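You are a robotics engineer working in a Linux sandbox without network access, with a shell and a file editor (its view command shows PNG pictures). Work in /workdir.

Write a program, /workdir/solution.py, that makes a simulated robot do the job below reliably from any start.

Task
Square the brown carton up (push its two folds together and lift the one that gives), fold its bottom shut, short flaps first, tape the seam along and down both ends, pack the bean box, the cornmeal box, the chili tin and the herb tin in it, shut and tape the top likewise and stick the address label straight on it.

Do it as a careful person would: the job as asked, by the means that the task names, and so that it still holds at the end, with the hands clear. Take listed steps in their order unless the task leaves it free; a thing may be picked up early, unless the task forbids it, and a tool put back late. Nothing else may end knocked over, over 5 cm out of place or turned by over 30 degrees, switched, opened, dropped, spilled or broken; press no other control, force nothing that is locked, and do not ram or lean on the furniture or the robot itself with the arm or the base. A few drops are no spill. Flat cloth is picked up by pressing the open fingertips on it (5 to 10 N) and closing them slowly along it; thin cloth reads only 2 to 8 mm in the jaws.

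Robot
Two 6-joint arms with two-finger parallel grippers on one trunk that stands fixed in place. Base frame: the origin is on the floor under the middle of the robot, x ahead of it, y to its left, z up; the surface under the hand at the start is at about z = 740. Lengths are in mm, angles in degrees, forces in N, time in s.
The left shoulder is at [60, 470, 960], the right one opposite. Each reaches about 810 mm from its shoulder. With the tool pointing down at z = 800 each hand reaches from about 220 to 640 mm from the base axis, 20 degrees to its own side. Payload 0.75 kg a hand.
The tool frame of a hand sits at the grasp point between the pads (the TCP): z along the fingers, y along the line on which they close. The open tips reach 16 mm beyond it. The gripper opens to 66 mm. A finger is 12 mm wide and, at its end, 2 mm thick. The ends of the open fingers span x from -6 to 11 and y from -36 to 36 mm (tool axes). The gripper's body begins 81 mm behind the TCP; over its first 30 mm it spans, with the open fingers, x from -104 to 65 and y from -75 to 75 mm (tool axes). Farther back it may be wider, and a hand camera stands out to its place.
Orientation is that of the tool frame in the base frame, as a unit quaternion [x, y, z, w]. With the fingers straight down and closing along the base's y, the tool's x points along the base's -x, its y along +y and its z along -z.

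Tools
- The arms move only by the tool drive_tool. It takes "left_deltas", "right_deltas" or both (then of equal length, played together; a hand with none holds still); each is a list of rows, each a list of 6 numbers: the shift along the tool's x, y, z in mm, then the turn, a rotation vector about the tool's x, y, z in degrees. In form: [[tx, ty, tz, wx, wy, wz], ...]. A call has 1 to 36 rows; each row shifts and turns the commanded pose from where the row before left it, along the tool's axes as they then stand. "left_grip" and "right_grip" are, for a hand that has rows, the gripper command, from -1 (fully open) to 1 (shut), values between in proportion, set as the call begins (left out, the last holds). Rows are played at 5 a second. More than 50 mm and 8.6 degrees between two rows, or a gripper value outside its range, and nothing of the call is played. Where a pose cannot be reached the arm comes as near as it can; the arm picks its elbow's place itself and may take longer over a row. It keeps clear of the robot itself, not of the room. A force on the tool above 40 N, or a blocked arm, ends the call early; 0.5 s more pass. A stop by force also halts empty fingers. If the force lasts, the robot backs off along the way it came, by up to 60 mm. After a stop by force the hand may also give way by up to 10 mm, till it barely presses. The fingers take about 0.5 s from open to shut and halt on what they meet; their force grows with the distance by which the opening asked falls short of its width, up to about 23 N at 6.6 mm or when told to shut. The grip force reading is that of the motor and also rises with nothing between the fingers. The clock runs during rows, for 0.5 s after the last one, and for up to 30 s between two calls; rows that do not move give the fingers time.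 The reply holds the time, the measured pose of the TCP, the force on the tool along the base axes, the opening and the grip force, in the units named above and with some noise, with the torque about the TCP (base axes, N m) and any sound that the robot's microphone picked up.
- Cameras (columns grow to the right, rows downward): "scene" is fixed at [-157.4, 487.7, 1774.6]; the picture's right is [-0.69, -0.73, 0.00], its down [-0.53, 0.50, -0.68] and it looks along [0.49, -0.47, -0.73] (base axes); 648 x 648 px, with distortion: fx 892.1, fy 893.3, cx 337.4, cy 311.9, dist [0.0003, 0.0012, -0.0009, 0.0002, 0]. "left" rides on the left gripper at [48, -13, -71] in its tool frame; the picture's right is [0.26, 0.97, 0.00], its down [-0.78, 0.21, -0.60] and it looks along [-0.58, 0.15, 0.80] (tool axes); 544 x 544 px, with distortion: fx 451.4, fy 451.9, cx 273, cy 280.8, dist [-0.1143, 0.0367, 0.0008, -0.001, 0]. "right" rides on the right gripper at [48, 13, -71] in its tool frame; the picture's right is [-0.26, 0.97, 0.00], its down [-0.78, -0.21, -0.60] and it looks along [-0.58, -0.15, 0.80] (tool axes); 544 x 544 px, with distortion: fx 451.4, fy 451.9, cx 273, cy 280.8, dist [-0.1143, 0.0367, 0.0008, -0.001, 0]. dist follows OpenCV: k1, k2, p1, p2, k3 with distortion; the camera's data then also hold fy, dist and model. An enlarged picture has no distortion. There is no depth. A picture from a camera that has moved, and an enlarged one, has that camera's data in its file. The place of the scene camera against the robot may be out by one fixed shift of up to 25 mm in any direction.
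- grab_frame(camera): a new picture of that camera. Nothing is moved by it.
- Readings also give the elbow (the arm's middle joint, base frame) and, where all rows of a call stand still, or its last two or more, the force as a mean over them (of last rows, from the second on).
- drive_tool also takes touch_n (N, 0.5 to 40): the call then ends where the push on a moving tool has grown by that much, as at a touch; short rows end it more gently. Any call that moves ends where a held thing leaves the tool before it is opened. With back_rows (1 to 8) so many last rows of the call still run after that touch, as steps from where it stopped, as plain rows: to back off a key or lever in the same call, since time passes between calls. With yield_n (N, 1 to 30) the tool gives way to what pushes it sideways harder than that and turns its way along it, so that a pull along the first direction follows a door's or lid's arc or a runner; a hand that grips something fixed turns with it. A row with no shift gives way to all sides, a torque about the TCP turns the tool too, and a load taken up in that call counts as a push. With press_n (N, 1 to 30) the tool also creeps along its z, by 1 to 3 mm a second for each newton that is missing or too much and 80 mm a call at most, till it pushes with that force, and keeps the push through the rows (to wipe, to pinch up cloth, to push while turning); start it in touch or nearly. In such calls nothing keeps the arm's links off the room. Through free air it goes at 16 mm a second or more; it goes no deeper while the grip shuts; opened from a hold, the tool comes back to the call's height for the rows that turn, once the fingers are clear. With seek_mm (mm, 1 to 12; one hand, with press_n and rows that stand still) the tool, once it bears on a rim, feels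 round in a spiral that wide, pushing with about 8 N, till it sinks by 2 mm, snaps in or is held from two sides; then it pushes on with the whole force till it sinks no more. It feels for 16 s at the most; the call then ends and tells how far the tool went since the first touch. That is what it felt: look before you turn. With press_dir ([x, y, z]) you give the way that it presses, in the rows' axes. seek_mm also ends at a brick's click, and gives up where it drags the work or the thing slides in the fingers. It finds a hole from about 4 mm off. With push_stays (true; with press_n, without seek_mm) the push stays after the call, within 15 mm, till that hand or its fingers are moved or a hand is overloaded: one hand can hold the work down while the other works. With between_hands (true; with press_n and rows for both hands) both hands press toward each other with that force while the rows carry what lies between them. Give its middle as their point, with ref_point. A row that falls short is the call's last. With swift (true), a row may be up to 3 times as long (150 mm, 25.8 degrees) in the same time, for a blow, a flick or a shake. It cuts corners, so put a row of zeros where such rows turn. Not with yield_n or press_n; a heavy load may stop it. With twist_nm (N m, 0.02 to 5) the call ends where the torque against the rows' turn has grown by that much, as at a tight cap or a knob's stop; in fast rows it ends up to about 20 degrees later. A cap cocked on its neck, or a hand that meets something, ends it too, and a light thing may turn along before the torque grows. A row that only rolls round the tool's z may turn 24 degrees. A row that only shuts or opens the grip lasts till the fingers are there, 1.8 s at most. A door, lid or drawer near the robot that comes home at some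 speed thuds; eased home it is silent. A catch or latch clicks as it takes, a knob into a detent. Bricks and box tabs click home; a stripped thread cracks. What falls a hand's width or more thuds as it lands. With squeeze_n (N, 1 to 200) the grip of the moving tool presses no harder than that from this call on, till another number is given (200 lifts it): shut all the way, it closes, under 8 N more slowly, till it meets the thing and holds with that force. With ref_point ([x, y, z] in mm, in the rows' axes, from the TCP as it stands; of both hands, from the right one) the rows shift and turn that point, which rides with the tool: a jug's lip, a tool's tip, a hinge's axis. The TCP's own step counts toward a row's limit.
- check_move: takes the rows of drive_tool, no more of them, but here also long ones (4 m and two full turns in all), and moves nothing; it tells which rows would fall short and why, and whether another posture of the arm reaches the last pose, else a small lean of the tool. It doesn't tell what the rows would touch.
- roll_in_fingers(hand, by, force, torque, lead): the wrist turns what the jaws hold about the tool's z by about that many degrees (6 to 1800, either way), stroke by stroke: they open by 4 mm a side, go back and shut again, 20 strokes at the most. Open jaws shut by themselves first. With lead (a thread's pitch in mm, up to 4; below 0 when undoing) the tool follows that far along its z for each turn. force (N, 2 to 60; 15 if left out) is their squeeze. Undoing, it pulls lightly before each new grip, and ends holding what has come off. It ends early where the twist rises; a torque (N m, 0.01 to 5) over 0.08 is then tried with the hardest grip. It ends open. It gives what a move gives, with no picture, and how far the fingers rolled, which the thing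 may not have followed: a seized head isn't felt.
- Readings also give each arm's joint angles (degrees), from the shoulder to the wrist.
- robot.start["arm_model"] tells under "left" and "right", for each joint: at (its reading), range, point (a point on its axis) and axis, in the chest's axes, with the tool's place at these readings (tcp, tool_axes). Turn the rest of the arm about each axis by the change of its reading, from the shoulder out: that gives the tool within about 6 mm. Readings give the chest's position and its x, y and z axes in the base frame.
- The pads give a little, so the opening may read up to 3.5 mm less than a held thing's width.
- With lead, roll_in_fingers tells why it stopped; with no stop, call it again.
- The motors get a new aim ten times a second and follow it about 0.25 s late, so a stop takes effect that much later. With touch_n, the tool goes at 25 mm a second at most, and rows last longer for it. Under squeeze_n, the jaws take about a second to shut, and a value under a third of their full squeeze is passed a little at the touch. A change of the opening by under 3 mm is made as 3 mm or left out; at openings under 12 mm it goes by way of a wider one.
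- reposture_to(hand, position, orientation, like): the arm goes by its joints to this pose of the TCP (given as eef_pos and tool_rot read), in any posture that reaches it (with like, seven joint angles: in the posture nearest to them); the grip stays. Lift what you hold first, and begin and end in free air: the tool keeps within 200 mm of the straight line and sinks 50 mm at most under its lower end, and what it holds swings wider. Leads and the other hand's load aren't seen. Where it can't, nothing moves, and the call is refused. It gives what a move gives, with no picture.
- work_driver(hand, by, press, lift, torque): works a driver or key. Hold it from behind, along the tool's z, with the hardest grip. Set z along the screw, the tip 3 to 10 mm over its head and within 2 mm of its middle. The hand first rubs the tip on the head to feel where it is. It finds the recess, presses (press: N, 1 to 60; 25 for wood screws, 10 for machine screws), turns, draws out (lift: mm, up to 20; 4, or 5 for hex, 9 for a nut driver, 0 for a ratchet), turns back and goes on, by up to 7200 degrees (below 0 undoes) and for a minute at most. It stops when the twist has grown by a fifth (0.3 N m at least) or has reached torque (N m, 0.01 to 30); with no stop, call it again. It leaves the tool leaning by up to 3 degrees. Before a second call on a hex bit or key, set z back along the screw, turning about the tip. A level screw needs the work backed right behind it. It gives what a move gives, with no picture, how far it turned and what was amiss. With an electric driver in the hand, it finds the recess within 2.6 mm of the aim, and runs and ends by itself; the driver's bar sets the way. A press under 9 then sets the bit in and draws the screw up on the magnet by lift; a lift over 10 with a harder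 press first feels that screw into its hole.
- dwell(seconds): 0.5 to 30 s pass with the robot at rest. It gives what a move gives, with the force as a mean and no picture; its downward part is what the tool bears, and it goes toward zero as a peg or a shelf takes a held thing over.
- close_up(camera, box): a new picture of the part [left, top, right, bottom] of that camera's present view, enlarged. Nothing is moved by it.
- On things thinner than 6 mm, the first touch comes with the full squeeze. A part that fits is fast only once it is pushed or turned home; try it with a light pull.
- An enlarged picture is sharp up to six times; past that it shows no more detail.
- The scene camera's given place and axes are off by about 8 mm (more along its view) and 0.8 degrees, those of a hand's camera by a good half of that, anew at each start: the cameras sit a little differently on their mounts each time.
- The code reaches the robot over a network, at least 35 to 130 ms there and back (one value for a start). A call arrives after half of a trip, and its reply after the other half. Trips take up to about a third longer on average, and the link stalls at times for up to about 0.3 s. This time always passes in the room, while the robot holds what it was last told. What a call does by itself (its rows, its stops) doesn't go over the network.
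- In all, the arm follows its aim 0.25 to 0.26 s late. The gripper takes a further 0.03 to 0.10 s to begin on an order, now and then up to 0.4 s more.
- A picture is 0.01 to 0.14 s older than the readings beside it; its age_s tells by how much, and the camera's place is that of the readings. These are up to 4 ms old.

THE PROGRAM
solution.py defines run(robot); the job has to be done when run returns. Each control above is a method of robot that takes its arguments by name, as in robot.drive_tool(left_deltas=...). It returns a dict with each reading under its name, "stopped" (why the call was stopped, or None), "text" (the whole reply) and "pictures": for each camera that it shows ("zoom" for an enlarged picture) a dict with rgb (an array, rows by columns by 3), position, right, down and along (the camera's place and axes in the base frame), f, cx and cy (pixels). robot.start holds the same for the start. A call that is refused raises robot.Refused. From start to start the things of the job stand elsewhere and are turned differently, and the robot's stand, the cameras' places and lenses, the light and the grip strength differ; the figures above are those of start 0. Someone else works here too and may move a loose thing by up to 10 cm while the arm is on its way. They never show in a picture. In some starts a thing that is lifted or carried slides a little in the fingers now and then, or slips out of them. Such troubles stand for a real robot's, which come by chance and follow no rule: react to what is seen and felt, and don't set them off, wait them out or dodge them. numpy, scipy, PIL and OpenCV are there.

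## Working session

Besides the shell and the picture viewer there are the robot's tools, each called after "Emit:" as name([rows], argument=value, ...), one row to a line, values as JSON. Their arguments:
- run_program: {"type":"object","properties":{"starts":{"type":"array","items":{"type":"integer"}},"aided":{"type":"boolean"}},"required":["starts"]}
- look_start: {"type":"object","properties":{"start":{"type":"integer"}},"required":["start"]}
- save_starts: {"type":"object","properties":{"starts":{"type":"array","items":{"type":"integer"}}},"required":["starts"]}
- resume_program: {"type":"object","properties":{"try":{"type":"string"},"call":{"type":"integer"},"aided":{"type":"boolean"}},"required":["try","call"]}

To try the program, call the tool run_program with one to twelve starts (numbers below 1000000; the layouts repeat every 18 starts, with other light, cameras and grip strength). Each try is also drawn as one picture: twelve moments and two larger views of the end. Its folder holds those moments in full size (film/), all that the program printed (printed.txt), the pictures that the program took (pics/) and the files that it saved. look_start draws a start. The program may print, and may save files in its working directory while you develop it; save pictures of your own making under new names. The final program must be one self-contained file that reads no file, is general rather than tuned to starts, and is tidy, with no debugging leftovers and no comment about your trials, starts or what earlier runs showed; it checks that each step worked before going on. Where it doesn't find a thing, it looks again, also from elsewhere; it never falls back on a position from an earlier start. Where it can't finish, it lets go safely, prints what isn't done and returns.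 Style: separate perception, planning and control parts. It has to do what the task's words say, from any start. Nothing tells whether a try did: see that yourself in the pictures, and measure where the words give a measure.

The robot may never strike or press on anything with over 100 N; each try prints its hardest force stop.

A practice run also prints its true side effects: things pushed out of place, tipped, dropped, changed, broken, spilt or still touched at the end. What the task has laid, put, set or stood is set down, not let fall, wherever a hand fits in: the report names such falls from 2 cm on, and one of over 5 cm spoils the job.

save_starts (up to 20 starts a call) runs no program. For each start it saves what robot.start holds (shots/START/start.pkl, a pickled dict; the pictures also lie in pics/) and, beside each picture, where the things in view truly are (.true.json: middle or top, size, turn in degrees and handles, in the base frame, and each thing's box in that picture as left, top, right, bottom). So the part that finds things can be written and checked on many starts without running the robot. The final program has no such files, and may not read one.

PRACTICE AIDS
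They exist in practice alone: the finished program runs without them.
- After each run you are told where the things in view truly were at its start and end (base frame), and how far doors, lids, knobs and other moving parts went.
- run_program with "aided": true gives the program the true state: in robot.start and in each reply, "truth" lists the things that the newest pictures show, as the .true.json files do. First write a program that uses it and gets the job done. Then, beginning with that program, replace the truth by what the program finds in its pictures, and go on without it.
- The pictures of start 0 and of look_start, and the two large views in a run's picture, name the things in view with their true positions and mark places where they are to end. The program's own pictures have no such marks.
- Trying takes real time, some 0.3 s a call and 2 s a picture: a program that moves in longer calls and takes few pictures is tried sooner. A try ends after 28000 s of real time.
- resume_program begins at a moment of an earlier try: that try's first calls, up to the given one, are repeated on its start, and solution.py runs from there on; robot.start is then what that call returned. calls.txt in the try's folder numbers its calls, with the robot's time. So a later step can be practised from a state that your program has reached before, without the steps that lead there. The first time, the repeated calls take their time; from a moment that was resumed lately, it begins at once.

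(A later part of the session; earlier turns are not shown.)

```bash
cd /workdir && cat parts/00_head.py parts/10_geometry.py parts/20_arm.py parts/30_things.py
```

```text
"""Squares a carton up, tapes its bottom, packs it, tapes its top and labels it.

The file has five parts: geometry, models (of the arms and of the things), perception, planning and control; the
job that uses them comes last. Lengths are in mm, angles in degrees and forces in N, all in the base frame.
"""
import itertools
from collections import namedtuple

import cv2
import numpy as np
from scipy import ndimage, sparse
from scipy.sparse.csgraph import dijkstra
from scipy.spatial import cKDTree
from scipy.spatial.transform import Rotation


class Trouble(Exception):
    """A step did not go as planned."""
# ======================================================================================================================
# Geometry
# ======================================================================================================================

X, Y, Z = np.eye(3)


def vec(*parts):
    return np.array(parts, float)


def norm(v):
    return np.linalg.norm(v, axis=-1)


def unit(v):
    v = np.asarray(v, float)
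    return v / np.maximum(norm(v), 1e-12)[..., None]


def sind(angle):
    return np.sin(np.radians(angle))


def cosd(angle):
    return np.cos(np.radians(angle))


def heading(v):
    return np.degrees(np.arctan2(v[1], v[0]))


def wrap(angle, period=360.0):
    return (angle + period / 2) % period - period / 2


def rot(axis, angle):
    """Rotation matrix about a unit axis; one for each angle where several are given."""
    x, y, z = axis
    skew = np.array([[0, -z, y], [z, 0, -x], [-y, x, 0]])
    angle = np.asarray(angle, float)[..., None, None]
    return np.eye(3) + sind(angle) * skew + (1 - cosd(angle)) * (skew @ skew)


def rotvec(matrix):
    return Rotation.from_matrix(matrix).as_rotvec(degrees=True)


def from_rotvec(v):
    return rot(unit(v), norm(v))


def axes(z, x=None, y=None):
    """The rotation with this z whose x (or y) lies nearest to the hint."""
    z = unit(z)
    x = np.cross(y, z) if x is None else np.asarray(x, float)
    x = unit(x - z * (x @ z))
    return np.stack([x, np.cross(z, x), z], 1)


def lean(toward, angle):
    """Straight down, swung by an angle toward a level direction."""
    return unit(toward) * sind(angle) - Z * cosd(angle)


class Pose:
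    """A rigid frame with origin p and axes R. With @ it carries another frame, or points, into its parent's axes."""

    def __init__(self, p=(0, 0, 0), R=None):
        self.p = np.array(p, float)
        self.R = np.eye(3) if R is None else np.array(R, float)

    def __matmul__(self, other):
        if isinstance(other, Pose):
            return Pose(self.p + self.R @ other.p, self.R @ other.R)
        return np.asarray(other, float) @ self.R.T + self.p

    x = property(lambda self: self.R[:, 0])
    y = property(lambda self: self.R[:, 1])
    z = property(lambda self: self.R[:, 2])
    yaw = property(lambda self: heading(self.x))

    def inv(self):
        return Pose(-self.R.T @ self.p, self.R.T)

    def moved(self, shift):
        return Pose(self.p + shift, self.R)

    def ahead(self, distance):
        return self.moved(self.z * distance)

    def turned(self, axis, angle, about=None):
        about = self.p if about is None else about
        turn = rot(axis, angle)
        return Pose(about + turn @ (self.p - about), turn @ self.R)

    def blend(self, other, share):
        return Pose(self.p + share * (other.p - self.p), self.R @ from_rotvec(share * rotvec(self.R.T @ other.R)))

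    def gap(self, other):
        """The distance and the angle to another frame."""
        cosine = (np.sum(self.R * other.R) - 1) / 2
        return norm(other.p - self.p), np.degrees(np.arccos(np.clip(cosine, -1, 1)))


def level(x, y, z, yaw=0.0):
    return Pose((x, y, z), rot(Z, yaw))


def nudge(six):
    """The frame for a shift and a rotation vector."""
    return Pose(six[:3], from_rotvec(six[3:6]))


class Box:
    """A block between two corners in a frame."""

    def __init__(self, frame, low, high):
        self.pose = frame @ Pose((vec(*low) + high) / 2)
        self.half = np.abs(vec(*high) - low) / 2

    def distance(self, points):
        """How far points lie outside; negative inside."""
        beyond = np.abs((points - self.pose.p) @ self.pose.R) - self.half
        return norm(np.maximum(beyond, 0)) + np.minimum(beyond.max(-1), 0)

    def corners(self):
        return self.pose @ (np.array(list(itertools.product((-1, 1), repeat=3))) * self.half)

    def balls(self, size=18):
        """Rows of centre and radius that fill the block."""
        radius = min(size, max(self.half.min(), 6))
        spans = [np.linspace(-s, s, int(np.ceil(s / radius)) + 1) for s in np.maximum(self.half - radius, 0)]
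        centres = self.pose @ np.array(list(itertools.product(*spans)))
        return np.c_[centres, np.full(len(centres), 1.15 * radius)]
# ======================================================================================================================
# Models: the arms
# ======================================================================================================================

HANDS = ("left", "right")
SIDE = {"left": 1, "right": -1}
OTHER = {"left": "right", "right": "left"}
JOINT_RANGE = np.array([[-175, 175], [-104, 70], [2, 178], [-175, 175], [-105, 126], [-175, 175]], float)
FULL_OPENING, GRASP_OPENING = 66.0, 62.0
FINGERTIP = vec(2.5, 0, 16)
FINGER_SLOPE = 0.293


class Chain:
    """Kinematics of one arm. Joint angles are the six that move, from the shoulder to the wrist."""

    UPPER, FORE, TOOL, CRANK = 305.9, 300.0, 200.0, 11.3

    def __init__(self, hand):
        self.sense = -SIDE[hand]
        self.shoulder = vec(60, 470 * SIDE[hand], 960)

    def links(self, q):
        """Elbow, wrist, tool point, tool axes and joint axes, for one posture or an array of them."""
        q = np.moveaxis(np.asarray(q, float), -1, 0)
        base = rot(Z, self.sense * q[0])
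        fore = base @ rot(Y, q[1] + q[2] - 90)
        bent = fore @ rot(X, self.sense * q[3]) @ rot(Y, q[4])
        tool = bent @ rot(X, self.sense * q[5]) @ rot(Y, 90)
        elbow = self.shoulder + (base @ rot(Y, q[1] + self.CRANK))[..., 2] * self.UPPER
        wrist = elbow + fore[..., 0] * self.FORE
        spins = [self.sense * base[..., 2], base[..., 1], base[..., 1],
                 self.sense * fore[..., 0], bent[..., 1], self.sense * bent[..., 0]]
        return elbow, wrist, wrist + tool[..., 2] * self.TOOL, tool, spins

    def pose(self, q):
        return Pose(*self.links(q)[2:4])

    def solve(self, pose, bend=1):
        """The elbow-up posture for a tool pose with the wrist bent one way; None out of reach."""
        span = pose.p - pose.z * self.TOOL - self.shoulder
        length = norm(span)
        if not 60 < length < self.UPPER + self.FORE - 1:
            return None
        slant = np.degrees(np.arccos(span[2] / length))
        upper, fore = (np.degrees(np.arccos((a * a + length ** 2 - b * b) / (2 * a * length)))
                       for a, b in ((self.UPPER, self.FORE), (self.FORE, self.UPPER)))
        m = (rot(Z, heading(span)) @ rot(Y, slant + fore - 90)).T @ pose.R @ rot(Y, -90)
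        wrist = np.degrees([self.sense * np.arctan2(bend * m[1, 0], -bend * m[2, 0]),
                            bend * np.arccos(np.clip(m[0, 0], -1, 1)),
                            self.sense * np.arctan2(bend * m[0, 1], bend * m[0, 2])])
        return vec(self.sense * heading(span), slant - upper - self.CRANK, upper + fore + self.CRANK, *wrist)

    def torques(self, q, force, point):
        """Joint torques (N m) of a force on the hand."""
        elbow, wrist, _, _, spins = self.links(q)
        pivots = np.array([self.shoulder, self.shoulder, elbow, wrist, wrist, wrist])
        return np.sum(np.cross(point - pivots, force) * spins, 1) / 1000

    def own_weight(self, q):
        """Joint torques (N m) of the arm's own weight."""
        elbow, wrist, point, tool, _ = self.links(q)
        masses = ((7.8, self.shoulder + 0.68 * (elbow - self.shoulder), 2), (7.2, elbow + 0.7 * (wrist - elbow), 3),
                  (7.4, point + tool @ vec(-10, 0, -115), 6))
        return sum(self.torques(q, -weight * Z, at) * (np.arange(6) < joints) for weight, at, joints in masses)

    def balls(self, q, tool_balls):
        """Centres (postures, balls, 3) and radii of balls that cover the arm and what rides on the tool."""
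        elbow, wrist, point, tool, _ = self.links(np.atleast_2d(q))
        centres = [self.shoulder + share * (elbow - self.shoulder) for share in (0.55, 0.8, 1.0)]
        centres += [elbow + share * (wrist - elbow) for share in np.linspace(0.15, 1, 7)]
        riding = point[:, None] + tool_balls[:, :3] @ tool.transpose(0, 2, 1)
        return np.concatenate([np.stack(centres, 1), riding], 1), np.r_[[48] * 3, [40] * 7, tool_balls[:, 3]]


def slack(q):
    """Degrees to the nearest joint limit, or to the straight wrist where the arm loses a freedom."""
    if q is None:
        return -np.inf
    return min((q - JOINT_RANGE[:, 0]).min(), (JOINT_RANGE[:, 1] - q).min(), abs(q[4]) - 6, q[2] - 20)


def gripper_balls(hand, opening):
    """Rows of centre and radius, in tool axes, that cover the gripper."""
    finger = [(2.5 + side * x, y, z, radius) for side in (-1, 1) for x, y, z, radius in
              ((3, 2, 12, 4), (5, 3, 3, 6), (7, 5, -9, 8), (10, 8, -24, 10), (13, 11, -42, 13), (8, 10, -61, 13))]
    balls = [(x, side * (y + opening / 2), z, radius) for x, y, z, radius in finger for side in (-1, 1)]
    balls += [(0, y, -81, 17) for y in np.linspace(-60, 60, 7)]
    balls += [(48, -13 * SIDE[hand], -80, 19), (30, -8 * SIDE[hand], -92, 18), (-82, 0, -117, 28), (-48, 0, -125, 20),
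              (-5, 0, -112, 33), (-5, 0, -148, 35)]
    return np.array(balls, float)


def camera_mount(hand):
    """The nominal frame of a hand's camera in tool axes."""
    side = SIDE[hand]
    return Pose((48, -13 * side, -71), axes((-0.58, 0.15 * side, 0.80), x=(0.26 * side, 0.97, 0)))
# ======================================================================================================================
# Models: the things
# ======================================================================================================================

TABLE = 740.0
BASE = Pose()
TABLE_BLOCK, PLATFORM = Box(BASE, (150, -1200, 0), (1200, 1200, TABLE)), Box(BASE, (-500, -700, 0), (185, 700, 830))

FAR, LEFT, NEAR, RIGHT = range(4)
CARD, HALF_LENGTH, HALF_WIDTH, WALL, FLAP = 3.5, 110.0, 75.0, 101.0, 75.5
TAPE_CELLS = 17


class Carton:
    """The carton as panels. Its frame sits amid the rim that is worked on, z out of that end and x along the seam.

    corner is the angle between the walls (90 when square); upper and lower are the flaps' angles at that end and at
    the other one, 0 in line with their walls and 90 shut.
    """

    def __init__(self, pose, corner=90.0, upper=(0, 0, 0, 0), lower=(0, 0, 0, 0)):
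        self.pose, self.corner, self.upper, self.lower = pose, corner, vec(*upper), vec(*lower)

    @classmethod
    def lying(cls, spot, corner):
        """On a long wall, whose middle and long edge the level frame spot gives, its bottom flaps toward -x."""
        middle = vec(-WALL / 2, -HALF_WIDTH * cosd(corner), CARD + HALF_WIDTH * sind(corner))
        return cls(spot @ Pose(middle, axes(-X, x=Y)), corner)

    @classmethod
    def standing(cls, spot, corner, upper, upright):
        """On its shut bottom, or else on its top flaps, over the level frame spot."""
        height = WALL + (CARD / 2 if upright else FLAP)
        return cls(spot @ Pose(Z * height), corner, upper, [90 * upright] * 4)

    def wall(self, side):
        """The frame amid a wall's upper hinge: y along it, x outward. Also the wall's half length and its inset."""
        across = vec(cosd(self.corner), sind(self.corner), 0)
        out, middle, half, inset = ((np.cross(across, Z), X * HALF_LENGTH, HALF_WIDTH, CARD) if side in (FAR, NEAR)
                                    else (Y, across * HALF_WIDTH, HALF_LENGTH, 0))
        sign = 1 if side in (FAR, LEFT) else -1
        return self.pose @ Pose(sign * (middle + out * CARD / 2) - Z * inset, axes(Z, x=sign * out)), half, inset

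    def hinge(self, side):
        return self.wall(side)[0]

    def flap(self, side, angle=None):
        frame, half, inset = self.wall(side)
        turn = Pose(R=rot(Y, -(self.upper[side] if angle is None else angle)))
        half -= 3 if inset else 1
        return Box(frame @ turn, (-CARD / 2, -half, 0), (CARD / 2, half, FLAP))

    def body(self):
        """The walls, and the lower flaps with them."""
        panels = []
        for side in range(4):
            frame, half, inset = self.wall(side)
            depth = WALL - 2 * inset
            panels.append(Box(frame, (-CARD / 2, -half, -depth), (CARD / 2, half, 0)))
            half -= 3 if inset else 1
            panels.append(Box(frame @ Pose(-Z * depth, rot(Y, self.lower[side])), (-CARD / 2, -half, -FLAP),
                              (CARD / 2, half, 0)))
        return panels

    def blocks(self, without=()):
        return self.body() + [self.flap(side) for side in range(4) if side not in without]

    def solids(self):
        return [block.corners() for block in self.blocks()]

    def with_flaps(self, angles):
        """The same carton with the upper flaps of a dict at other angles."""
        return Carton(self.pose, self.corner, [angles.get(side, self.upper[side]) for side in range(4)], self.lower)


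def rectangle(x, y, z, middle=(0, 0)):
    """Points round a level rectangle of these half sides."""
    along, across = np.arange(-x, x, 1.0), np.arange(-y, y, 1.0)
    sides = [(t, y) for t in along] + [(-t, -y) for t in along] + [(x, -t) for t in across] + [(-x, t) for t in across]
    return np.c_[np.add(sides, middle), np.full(len(sides), z)]


def circle(radius, z, middle=(0, 0), count=90):
    angles = np.linspace(0, 360, count, endpoint=False)
    return np.c_[middle[0] + radius * cosd(angles), middle[1] + radius * sind(angles), np.full(count, z)]


# A kind of loose thing, in a level frame on the table: blocks that hold it, the marks of its top (tint, weight,
# points), the turn after which it looks the same, the cell that it is sought with and the least score of a find.
Kind = namedtuple("Kind", "blocks marks period cell least")
GOODS_HEIGHT, GOODS_WIDTH, LABEL_HEIGHT, GUN_HEIGHT = 40.0, 50.0, 75.5, 29.0


def goods_kind(hue, length):
    """A box or, as long as it is wide, a tin: a white top in a coloured frame."""
    def ring(inset):
        if length == GOODS_WIDTH:
            return circle(GOODS_WIDTH / 2 - inset, GOODS_HEIGHT)
        return rectangle(length / 2 - inset, GOODS_WIDTH / 2 - inset, GOODS_HEIGHT)

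    marks = [(hue, 1, ring(1.5)), (hue, -0.8, ring(5.5)), ("bright", 0.6, ring(5.5)), ("bright", -0.6, ring(1.5))]
    block = (-length / 2, -GOODS_WIDTH / 2, 0), (length / 2, GOODS_WIDTH / 2, GOODS_HEIGHT)
    return Kind([block], marks, 0 if length == GOODS_WIDTH else 180, 2.5, 0.55)


GOODS = {"bean box": goods_kind("blue", 105), "cornmeal box": goods_kind("yellow", 105),
         "chili tin": goods_kind("red", 50), "herb tin": goods_kind("green", 50)}

# The label on its feeder: the frame lies under the label's middle, x from its free end toward the feeder.
LABEL = Kind([((-36, -61, 0), (87, 61, LABEL_HEIGHT)), ((-57, -38, LABEL_HEIGHT - 4), (0, 38, LABEL_HEIGHT))],
             [("bright", 1, rectangle(55, 36, LABEL_HEIGHT)), ("bright", -0.7, rectangle(59, 40, LABEL_HEIGHT)),
              ("bright", -0.6, rectangle(46, 49, LABEL_HEIGHT, (26, 0))[46 + 46:])], 360, 3.0, 0.2)

# The tape gun on its side: the frame lies under the roller, x from the handle toward the roller, y toward the roll.
HANDLE, ROLL = (-230, 32.6), (-108.5, 58)
GUN = Kind([((-295, 21, 13), (-165, 44, 45)), ((-165, 3, 0), (-53, 113, 58)), ((-60, -12, 0), (12, 45, 58))],
           [("red", 1, rectangle(62, 8, 45, HANDLE)), ("red", -0.5, rectangle(68, 14, 45, HANDLE)),
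            ("red", 1, circle(33, 56, ROLL)), ("red", -1, circle(41, 56, ROLL))], 360, 4.0, 0.6)

# The flat carton, in the frame of Carton.lying.
FLAT = Kind([((-126, -262, 0), (126, 112, 12))],
            [("brown", 1, rectangle(120, 180, 8, (0, -75))), ("brown", -1, rectangle(133, 192, 8, (0, -75)))], 180, 6.0, 0.4)


KINDS = {**GOODS, "label": LABEL, "tape gun": GUN, "flat carton": FLAT}

# Until the table has been seen, all of it counts as laden, and its far side as walled off.
UNSEEN = [Box(BASE, (150, -1200, 0), (1200, 1200, 835)), Box(Pose((570, 0, TABLE), rot(Y, 12)), (0, -900, 0), (300, 900, 340))]


def blocks_of(kind, spot):
    return [Box(spot, low, high) for low, high in kind.blocks]


class Scene:
    """What is known of the room: fixed blocks, the spot of each loose thing on the table, and the opened carton."""

    def __init__(self):
        self.fixed, self.spots, self.carton, self.bare = UNSEEN, {}, None, None

    def blocks(self, without=()):
        """All that is in the way, but for the named things; "table" and "carton" may be named too."""
        blocks = [PLATFORM] + self.fixed + ([] if "table" in without else [TABLE_BLOCK])
        blocks += [block for name, spot in self.spots.items() if name not in without for block in blocks_of(KINDS[name], spot)]
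        return blocks if self.carton is None or "carton" in without else blocks + self.carton.blocks()
```

```bash
cd /workdir && cat parts/40_views.py parts/45_finding.py parts/50_routes.py
```

```text
# ======================================================================================================================
# Perception: pictures, and the calibration of arms and cameras from them
# ======================================================================================================================

class View:
    """A hand camera's picture, freed of distortion, with the posture that it was taken in."""

    HUES = {"brown": (5, 0.42, 0.8), "yellow": (17, 0.7, 4), "red": (-24, 0.55, 1.5), "blue": (183, 0.6, 1.5),
            "green": (130, 0.3, 1)}

    def __init__(self, picture, hand, joints, opening):
        self.hand, self.joints, self.opening = hand, joints, opening
        self.focal = vec(picture["f"], picture.get("fy", picture["f"]))
        self.centre = vec(picture["cx"], picture["cy"])
        matrix = np.array([[self.focal[0], 0, self.centre[0]], [0, self.focal[1], self.centre[1]], [0, 0, 1]])
        self.rgb = cv2.undistort(np.ascontiguousarray(picture["rgb"]), matrix, vec(*picture.get("dist", [0] * 5)))
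        self.size, self.cast, self.tints = len(self.rgb), np.zeros(2), {}
        camera = Pose(picture["position"], axes(picture["along"], x=picture["right"]))
        self.on_tool = Chain(hand).pose(joints).inv() @ camera
        self.place(Chain(hand).pose(joints), Pose(), 3)

    def place(self, tool, mount, margin=1):
        """Sets the camera's frame from the tool's, and marks what the fingers leave open."""
        self.pose = tool @ self.on_tool @ mount
        self.open = np.ones(self.rgb.shape[:2], np.float32)
        for side in (-1, 1):
            finger = [(x + sign * margin, side * (self.opening / 2 + y), z + margin) for xs, ys, z in
                      (((-5, 11), (-margin, 4), 17), ((-27, 27), (-margin, 23), -42), ((-20, 20), (-margin, 25), -60))
                      for x, sign in zip(xs, (-1, 1)) for y in ys]
            self.fill(self.open, tool @ finger, 0)

    def hide(self, centres, radii):
        """Marks what balls cover as not open."""
        depths = (centres - self.pose.p) @ self.pose.z
        for pixel, depth, radius in zip(self.project(centres), depths, radii):
            if depth > radius and np.abs(pixel).max() < 3000:
                cv2.circle(self.open, pixel.astype(int).tolist(), int(1.1 * radius * self.focal[0] / depth), 0, -1)

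    def camera(self, chain, offsets, mount):
        return chain.pose(self.joints + offsets) @ self.on_tool @ mount

    def chroma(self):
        """Warmth and greenness of each pixel, less the camera's cast."""
        red, green, blue = np.moveaxis(np.log(cv2.GaussianBlur(self.rgb.astype(np.float32), (0, 0), 0.7) + 8), 2, 0)
        return np.stack([red - blue, green - (red + blue) / 2], 2) - self.cast

    def tint(self, name):
        """How much of a hue, or of brightness, each pixel has, from 0 to 1."""
        if name not in self.tints:
            if name == "bright":
                strength = self.rgb.min(2) / np.percentile(self.rgb.min(2), 99)
            else:
                angle, full, purity = self.HUES[name]
                along, across = np.moveaxis(self.chroma() @ rot(Z, angle)[:2, :2], 2, 0)
                strength = (along - purity * np.abs(across)) / full
            self.tints[name] = np.clip(strength, 0, 1).astype(np.float32)
        return self.tints[name]

    def project(self, points):
        local = (np.asarray(points) - self.pose.p) @ self.pose.R
        return local[..., :2] / np.maximum(local[..., 2:], 5) * self.focal + self.centre

    def rays(self, pixels):
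        flat = (np.asarray(pixels, float) - self.centre) / self.focal
        return unit(np.concatenate([flat, np.ones_like(flat[..., :1])], -1) @ self.pose.R.T)

    def at_height(self, pixels, z):
        rays = self.rays(pixels)
        return self.pose.p + rays * (z - self.pose.p[2]) / np.minimum(rays[..., 2:], -1e-3)

    def fill(self, image, points, value=1):
        """Paints the convex hull of points into an image of any scale."""
        scale = len(image) / self.size
        pixels = np.clip((self.project(points) + 0.5) * scale - 0.5, -3000, 3000)
        cv2.fillConvexPoly(image, cv2.convexHull(np.round(pixels * 8).astype(np.int32)), value, shift=3)

    def sample(self, image, pixels):
        """An image's values at pixels; 0 outside it."""
        return ndimage.map_coordinates(image, [pixels[..., 1], pixels[..., 0]], order=1, output=float)

    def sees(self, points):
        return self.sample(self.open, self.project(points)) > 0.99


def feature_tracks(views):
    """Marks seen in three views or more: arrays of view number, mark number and place on the unit image plane."""
    sift, places, looks = cv2.SIFT_create(1200, contrastThreshold=0.02, enable_precise_upscale=True), [], []
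    for view in views:
        keys, found = sift.detectAndCompute(cv2.cvtColor(view.rgb, cv2.COLOR_RGB2GRAY), view.open.astype(np.uint8))
        found = np.ones((0, 128), np.float32) if found is None else found
        places.append((np.reshape([key.pt for key in keys], (-1, 2)) - view.centre) / view.focal)
        looks.append(np.sqrt(found / found.sum(1, keepdims=True)))
    pairs = []
    for a, b in itertools.combinations([n for n in range(len(views)) if len(places[n]) > 20], 2):
        likeness = looks[a] @ looks[b].T
        i, j = np.arange(len(likeness)), likeness.argmax(1)
        best, mutual = likeness[i, j], likeness.argmax(0)[j] == i
        likeness[i, j] = 0
        rays = [unit(np.c_[places[n][k], np.ones(len(k))] @ views[n].pose.R.T) for n, k in ((a, i), (b, j))]
        plane = unit(np.cross(views[b].pose.p - views[a].pose.p, rays[0]))
        keep = mutual & (1 - best < 0.65 * (1 - likeness.max(1))) & (np.abs(np.sum(plane * rays[1], 1)) < 0.2)
        i, j = i[keep], j[keep]
        if len(i) >= 12:
            inliers = cv2.findEssentialMat(places[a][i], places[b][j], np.eye(3), cv2.USAC_MAGSAC, 0.999, 0.003)[1]
            if inliers is not None and inliers.sum() >= 12:
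                pairs.append((a, b, i[inliers[:, 0] > 0], j[inliers[:, 0] > 0]))
    track_of = {}
    for a, b, first, second in sorted(pairs, key=lambda pair: -len(pair[2])):
        for i, j in zip(first, second):
            one, two = track_of.setdefault((a, i), {a: i}), track_of.setdefault((b, j), {b: j})
            if not one.keys() & two.keys():
                one.update(two)
                track_of.update({member: one for member in two.items()})
    tracks = {id(track): track for track in track_of.values() if len(track) >= 3}.values()
    rows = np.reshape([(n, mark, *places[n][k]) for mark, track in enumerate(tracks) for n, k in track.items()], (-1, 4))
    return rows[:, 0].astype(int), rows[:, 1].astype(int), rows[:, 2:]


def summed(groups, values, count):
    total = np.zeros((count,) + values.shape[1:])
    np.add.at(total, groups, values)
    return total


def meeting_points(origins, rays, groups):
    """For each group of rays the point nearest to them all."""
    across = np.eye(3) - rays[:, :, None] * rays[:, None]
    count = groups.max() + 1
    return np.linalg.solve(summed(groups, across, count) + 1e-9 * np.eye(3),
                           summed(groups, across @ origins[..., None], count))[..., 0]


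def calibrate(views):
    """Bundle adjustment for each arm's six joint offsets and the six errors of its camera's mount.

    Gives these by hand, and the marks that were placed well.
    """
    seen_in, marks, places = feature_tracks(views)
    if len(marks) < 300:
        raise Trouble("too few marks are in view to calibrate the arms")
    shared, count, total = 12 * len(HANDS), len(views), marks.max() + 1
    spread = np.r_[np.tile([1.2, 0.7, 0.7, 2.5, 1, 4, 4, 4, 6, 0.4, 0.4, 0.4], len(HANDS)), np.tile([0.5] * 3 + [0.08] * 3, count)]
    state, points = np.zeros(len(spread)), None
    owned = [np.r_[12 * HANDS.index(view.hand) + np.arange(12), shared + 6 * n + np.arange(6)]
             for n, view in enumerate(views)]

    def camera(view, x):
        return view.camera(Chain(view.hand), x[:6], nudge(x[6:12])) @ nudge(x[12:])

    for stage, scale in enumerate(np.repeat([30, 15, 8, 4, 2, 1], 3)):
        poses = [camera(view, state[own]) for view, own in zip(views, owned)]
        if stage % 3 == 0:
            effect = np.zeros((count, 6, len(state)))
            for n, (view, own, pose) in enumerate(zip(views, owned, poses)):
                for k, change in zip(own, np.eye(18) * 0.01):
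                    moved = camera(view, state[own] + change)
                    effect[n, :, k] = np.r_[moved.p - pose.p, np.radians(rotvec(moved.R @ pose.R.T))] / 0.01
            effect = effect.reshape(6 * count, -1)
        turns, origins = np.array([pose.R for pose in poses])[seen_in], np.array([pose.p for pose in poses])[seen_in]
        if stage in (0, 3, 6):
            points = meeting_points(origins, unit(np.einsum("nij,nj->ni", turns, np.c_[places, np.ones(len(places))])), marks)
        reach = points[marks] - origins
        local = np.einsum("nji,nj->ni", turns, reach)
        depth = np.maximum(local[:, 2:], 50)
        miss = (local[:, :2] / depth - places) * views[0].focal
        root = (1 + (norm(miss) / scale) ** 2)[:, None, None] ** -0.5
        lens = np.concatenate([np.tile(np.eye(2), (len(depth), 1, 1)), -(local[:, :2] / depth)[..., None]], 2)
        by_point = root * (lens * (views[0].focal / depth)[..., None]) @ turns.transpose(0, 2, 1)
        by_camera = np.concatenate([-by_point, np.cross(by_point, reach[:, None])], 2)
        rows = np.arange(len(marks) + 1)
        cameras = sparse.bsr_matrix((by_camera, seen_in, rows), shape=(2 * len(marks), 6 * count))
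        structure = sparse.bsr_matrix((by_point, marks, rows), shape=(2 * len(marks), 3 * total))
        blocks = np.linalg.inv(summed(marks, by_point.transpose(0, 2, 1) @ by_point, total) + 1e-4 * np.eye(3))
        inverse = sparse.bsr_matrix((blocks, np.arange(total), np.arange(total + 1)))
        cross, weighted = cameras.T @ structure, (root[..., 0] * miss).ravel()
        reduced = (cameras.T @ cameras - cross @ inverse @ cross.T).toarray()
        slope = cameras.T @ weighted - cross @ (inverse @ (structure.T @ weighted))
        step = -np.linalg.solve(effect.T @ reduced @ effect + np.diag(spread ** -2), effect.T @ slope + state / spread ** 2)
        points = points - (inverse @ (structure.T @ weighted + cross.T @ (effect @ step))).reshape(-1, 3)
        state += step
    good = norm(miss) < 1.5
    found = {hand: (state[12 * n:12 * n + 6], nudge(state[12 * n + 6:12 * n + 12])) for n, hand in enumerate(HANDS)}
    return found, points[np.bincount(marks[good], minlength=total) >= 3]
# ======================================================================================================================
# Perception: finding the things
# ======================================================================================================================

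def plan_picture(views, tint, grid):
    """The mean of a tint over the views that see each point of a level grid; near and steep views count most."""
    total, weights = np.zeros(grid.shape[:2]), np.full(grid.shape[:2], 1e-12)
    for view in views:
        pixels, reach = view.project(grid), view.pose.p - grid
        weight = (view.sample(view.open, pixels) > 0.99) * (reach[..., 2] / np.sum(reach ** 2, -1)) ** 2
        total += weight * view.sample(view.tint(tint), pixels)
        weights += weight
    return (total / weights).astype(np.float32)


def slide(views, marks, about, span, turns, cell):
    """Slides a pattern of marks over the plan near a level frame; gives the frame where it fits best and its score."""
    size = int(max(norm(points[:, :2]).max() for _, _, points in marks) / cell) + 1
    ticks = cell * np.arange(-size - int(span / cell), size + int(span / cell) + 1)
    grid = about.p + np.stack(np.meshgrid(ticks, ticks, [0], indexing="ij"), -1)[:, :, 0]
    layers = {(tint, points[0, 2]) for tint, _, points in marks}
    plans = {(tint, z): cv2.GaussianBlur(plan_picture(views, tint, grid + Z * z), (0, 0), 0.7) for tint, z in layers}
    best = -np.inf, about
    for turn in turns:
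        kernels = {layer: np.zeros((2 * size + 1,) * 2, np.float32) for layer in layers}
        for tint, weight, points in marks:
            cells = np.round(points @ rot(Z, about.yaw + turn).T / cell).astype(int) + size
            np.add.at(kernels[tint, points[0, 2]], (cells[:, 0], cells[:, 1]), weight / len(points))
        scores = sum(cv2.filter2D(plans[layer], -1, kernels[layer]) for layer in layers)[size:-size, size:-size]
        i, j = np.unravel_index(scores.argmax(), scores.shape)
        if scores[i, j] > best[0]:
            best = float(scores[i, j]), level(*grid[size + i, size + j], about.yaw + turn)
    return best[::-1]


def find(views, kind, about, span, swing=180):
    """Where a thing of a kind stands within span of a level frame; None if it is not seen there."""
    reach = max(norm(points[:, :2]).max() for _, _, points in kind.marks)
    swing, step = min(swing, kind.period / 2), np.degrees(kind.cell / reach)
    spot, _ = slide(views, kind.marks, about, span, np.arange(-swing, swing + step, 1.5 * step), kind.cell)
    turns = np.linspace(-1, 1, 13) * step if kind.period else [0]
    spot, score = slide(views, kind.marks, spot, 1.5 * kind.cell, turns, max(0.7, kind.cell / 5))
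    return spot if score > kind.least else None


def bare_places(views):
    """Points of the table, 10 mm apart, that were seen and have no wooden tray or other brown thing near them."""
    grid = np.stack(np.meshgrid(np.arange(240, 700, 10), np.arange(-200, 520, 10), [TABLE + 10], indexing="ij"), -1)[:, :, 0]
    seen = np.any([view.sees(grid) for view in views], 0)
    wooden = ndimage.binary_opening(ndimage.uniform_filter(plan_picture(views, "brown", grid), 3) > 0.3, np.ones((7, 7)))
    return grid[seen & ~ndimage.binary_dilation(wooden, iterations=2)][:, :2]


def outline(view, solids):
    """Points on the outer outline of convex solids, as mixes of their corners, with their pixels and outward normals."""
    mask, pixels, first, rows = np.zeros((view.size,) * 2, np.float32), view.project(np.vstack(solids)), 0, []
    for corners in solids:
        view.fill(mask, corners)
        ring = first + cv2.convexHull(pixels[first:first + len(corners)].astype(np.float32), returnPoints=False)[:, 0]
        for a, b in zip(ring, np.roll(ring, -1)):
            count = int(min(norm(pixels[b] - pixels[a]), 900) / 9 + 0.5)
            rows += [(a, b, (k + 0.5) / count) for k in range(count)]
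        first += len(corners)
    a, b, share = np.reshape(rows, (-1, 3)).T
    a, b, corner = a.astype(int), b.astype(int), np.eye(first)
    mix = corner[a] * (1 - share[:, None]) + corner[b] * share[:, None]
    places, normals = view.project(mix @ np.vstack(solids)), unit((pixels[b] - pixels[a])[:, ::-1] * (1, -1))
    keep = np.ones(len(places), bool)
    for out in (-5, 2, 6):
        probe = places + out * normals
        keep &= (view.sample(view.open, probe) > 0.99) & ((view.sample(mask, probe) < 0.5) | (out < 0))
    return mix[keep], places[keep], normals[keep]


def edge_offsets(view, tint, places, normals, reach):
    """How far along each normal the tint ends; nan where it shows no edge within reach."""
    steps = np.arange(-reach - 4, reach + 5)
    pixels = places[:, None] + steps[:, None] * normals[:, None]
    profile = view.sample(view.tint(tint), pixels)
    drop = -ndimage.gaussian_filter1d(profile, 1.3, order=1) * (view.sample(view.open, pixels + 4 * normals[:, None]) > 0.99)
    peak = 4 + np.argmax((drop * np.exp(-0.5 * (steps / reach) ** 2))[:, 4:-4], 1)
    before, top, after = (drop[np.arange(len(drop)), peak + k] for k in (-1, 0, 1))
    fine = (after - before) / np.maximum(2 * (2 * top - before - after), 1e-6)
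    return np.where((top > 0.06) & (top >= np.maximum(before, after)), steps[peak] + fine, np.nan)


def likeness(views, tint, solids):
    """By how much the tint that solids cover in the views outweighs the lack of it, as a share of the pictures."""
    total = 0.0
    for view in views:
        mask = np.zeros((view.size // 4,) * 2, np.float32)
        for corners in solids:
            view.fill(mask, corners)
        total += np.mean(mask * view.open[2::4, 2::4] * (2 * np.minimum(1.5 * view.tint(tint)[2::4, 2::4], 1) - 1))
    return total


def climb(views, tint, model, starts, spread):
    """Steps a model's values for as long as its likeness to the views grows; the first of the starts is expected."""
    def merit(values):
        return likeness(views, tint, model(values)) - 6e-4 * np.sum(np.abs(values - vec(*starts[0])) / spread)

    best, values = max(((merit(start), vec(*start)) for start in starts), key=lambda pair: pair[0])
    for size in (1, 0.5, 0.25):
        for _ in range(8):
            trials = [values + sign * size * step for step in np.diag(spread) for sign in (-1, 1)]
            merits = [merit(trial) for trial in trials]
            if max(merits) < best + 1e-4:
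                break
            best, values = max(merits), trials[np.argmax(merits)]
    return values


def fit_outline(views, tint, model, guess, spread, reaches=(20, 14, 9, 6, 5, 5)):
    """Bends a model's outline onto the edges of a tint.

    model gives the solids for some values; these start from guess and are known to about spread.
    Gives the values, how uncertain they remain, and the share of the outline that lies on an edge.
    """
    guess, spread = vec(*guess), vec(*spread)
    values = guess.copy()
    for reach in reaches:
        solids = model(values)
        nudged = [np.vstack(model(values + 0.01 * change)) for change in np.diag(spread)]
        slopes, misses = [], []
        for view in views:
            mix, places, normals = outline(view, solids)
            misses.append(edge_offsets(view, tint, places, normals, reach))
            slopes.append(np.stack([np.sum((view.project(mix @ c) - places) * normals, 1) / 0.01 for c in nudged], 1))
        slopes, misses = np.vstack(slopes), np.concatenate(misses)
        found, step, scale = np.isfinite(misses), np.zeros(len(values)), reach / 4
        misses = np.nan_to_num(misses)
        for _ in range(4):
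            weights = found / (1 + ((misses - slopes @ step) / scale) ** 2) / (12 * scale ** 2)
            normal = slopes.T @ (weights[:, None] * slopes) + np.eye(len(values))
            step = np.linalg.solve(normal, slopes.T @ (weights * misses) + (guess - values) / spread)
        values += step * spread
    agreeing = np.sum(found & (np.abs(misses - slopes @ step) < 4)) / max(len(misses), 30)
    return values, spread * np.sqrt(np.diag(np.linalg.inv(normal))), agreeing


def find_carton(views, build, starts, spread):
    """The values for which build gives the carton that the views show; None if its outline does not agree."""
    def model(values):
        return build(values).solids()

    values, _, agreeing = fit_outline(views, "brown", model, climb(views, "brown", model, starts, spread), spread)
    return values if agreeing > 0.6 else None


def find_leaflet(points):
    """A block round the upright sheet that most of the high marks beyond the things lie on."""
    high = points[(points[:, 2] > TABLE + 15) & (points[:, 0] > 560) & (points[:, 0] < 950)]
    trios = high[np.random.default_rng(0).integers(len(high), size=(300, 3))]
    normals = unit(np.cross(trios[:, 1] - trios[:, 0], trios[:, 2] - trios[:, 0]))
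    near = np.abs(normals @ high.T - np.sum(normals * trios[:, 0], 1)[:, None]) < 3
    sheet = high[near[np.argmax(near.sum(1) * (np.abs(normals[:, 0]) > 0.5))]]
    back = np.linalg.svd(sheet - sheet.mean(0), full_matrices=False)[2][2]
    back *= np.sign(back[0])
    frame = Pose(sheet.mean(0), axes(Z - back * back[2], x=back))
    local = frame.inv() @ sheet
    return Box(frame, local.min(0) - (0, 45, 120), local.max(0) + (120, 45, 30))
# ======================================================================================================================
# Planning: room for the arms
# ======================================================================================================================

class Space:
    """The free room of one arm among blocks and beside the other arm."""

    MARGIN = 22.0

    def __init__(self, arm, blocks, other=None, opening=None):
        self.arm, self.blocks = arm, blocks
        self.tool = arm.tool_balls(opening)
        self.other = None if other is None else other.chain.balls(other.q, other.tool_balls())

    def clearances(self, postures):
        centres, radii = self.arm.chain.balls(postures, self.tool)
        room = np.min([block.distance(centres) for block in self.blocks], 0)
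        if self.other is not None:
            others, sizes = self.other[0][0], self.other[1]
            squares = np.sum(centres ** 2, -1)[..., None] + np.sum(others ** 2, -1) - 2 * centres @ others.T
            room = np.minimum(room, (np.sqrt(np.maximum(squares, 0)) - sizes - 8).min(-1))
        return (room - radii).min(-1)

    def rate(self, poses, enough=MARGIN):
        """How well a run of tool poses can be done: the least of clearance and joint slack, capped at enough."""
        postures = [self.arm.chain.solve(pose) for pose in poses]
        least = min(map(slack, postures))
        if least < 0 or np.abs(np.diff(postures, axis=0)).max(initial=0) > 130:
            return -1000.0
        reach = min(200 - q[2] for q in postures), min(q[2] - 22 for q in postures)
        return min(enough, 3 * least, 3 * min(reach), self.clearances(postures).min())

    def route(self, goal):
        """Postures to go through, by the joints, from the arm's aim to a goal posture."""
        start, chain = self.arm.q, self.arm.chain
        ends = self.clearances([start, goal])
        nodes = [start, goal]
        for q, rise, back in itertools.product((start, goal), (0, 40, 110, 200), (0, 60)):
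            nodes.append(chain.solve(chain.pose(q).ahead(-back).moved(Z * rise)) if rise or back else None)
        chance = np.random.default_rng(0)
        for _ in range(4):
            for share in chance.random(25):
                nodes.append(start + share * (goal - start) + chance.normal(size=6) * (22, 18, 18, 30, 22, 35) - 18 * np.eye(6)[1])
            nodes = nodes[:2] + [q for q in nodes[2:] if slack(q) > 2 and q[4] > 0]
            way = self.search(np.array(nodes), ends)
            if way is not None:
                return way
        raise Trouble(f"no free way for the {self.arm.hand} arm")

    def search(self, nodes, ends):
        """The shortest chain of free legs from the first node to the second, testing legs only as they are needed."""
        weights = vec(8, 8, 7, 3, 3.5, 1.5)
        lengths = norm((nodes[:, None] - nodes) * weights)

        def free(postures):
            away = norm((postures[:, None] - nodes[:2]) * weights)
            return self.clearances(postures) >= np.minimum(self.MARGIN, (ends - 2 + 0.08 * away).min(1))

        usable = free(nodes)
        costs, passed = (lengths + 60) * np.outer(usable, usable), set()
        for _ in range(150):
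            total, before = dijkstra(costs, indices=1, return_predecessors=True)
            if not np.isfinite(total[0]):
                return None
            way = [0]
            while way[-1] != 1:
                way.append(before[way[-1]])
            for a, b in zip(way, way[1:]):
                if (a, b) not in passed and not free(np.linspace(nodes[a], nodes[b], int(lengths[a, b] / 16) + 2)).all():
                    costs[a, b] = costs[b, a] = 0
                    break
                passed.add((a, b))
            else:
                return list(nodes[way[1:]])
        return None
```

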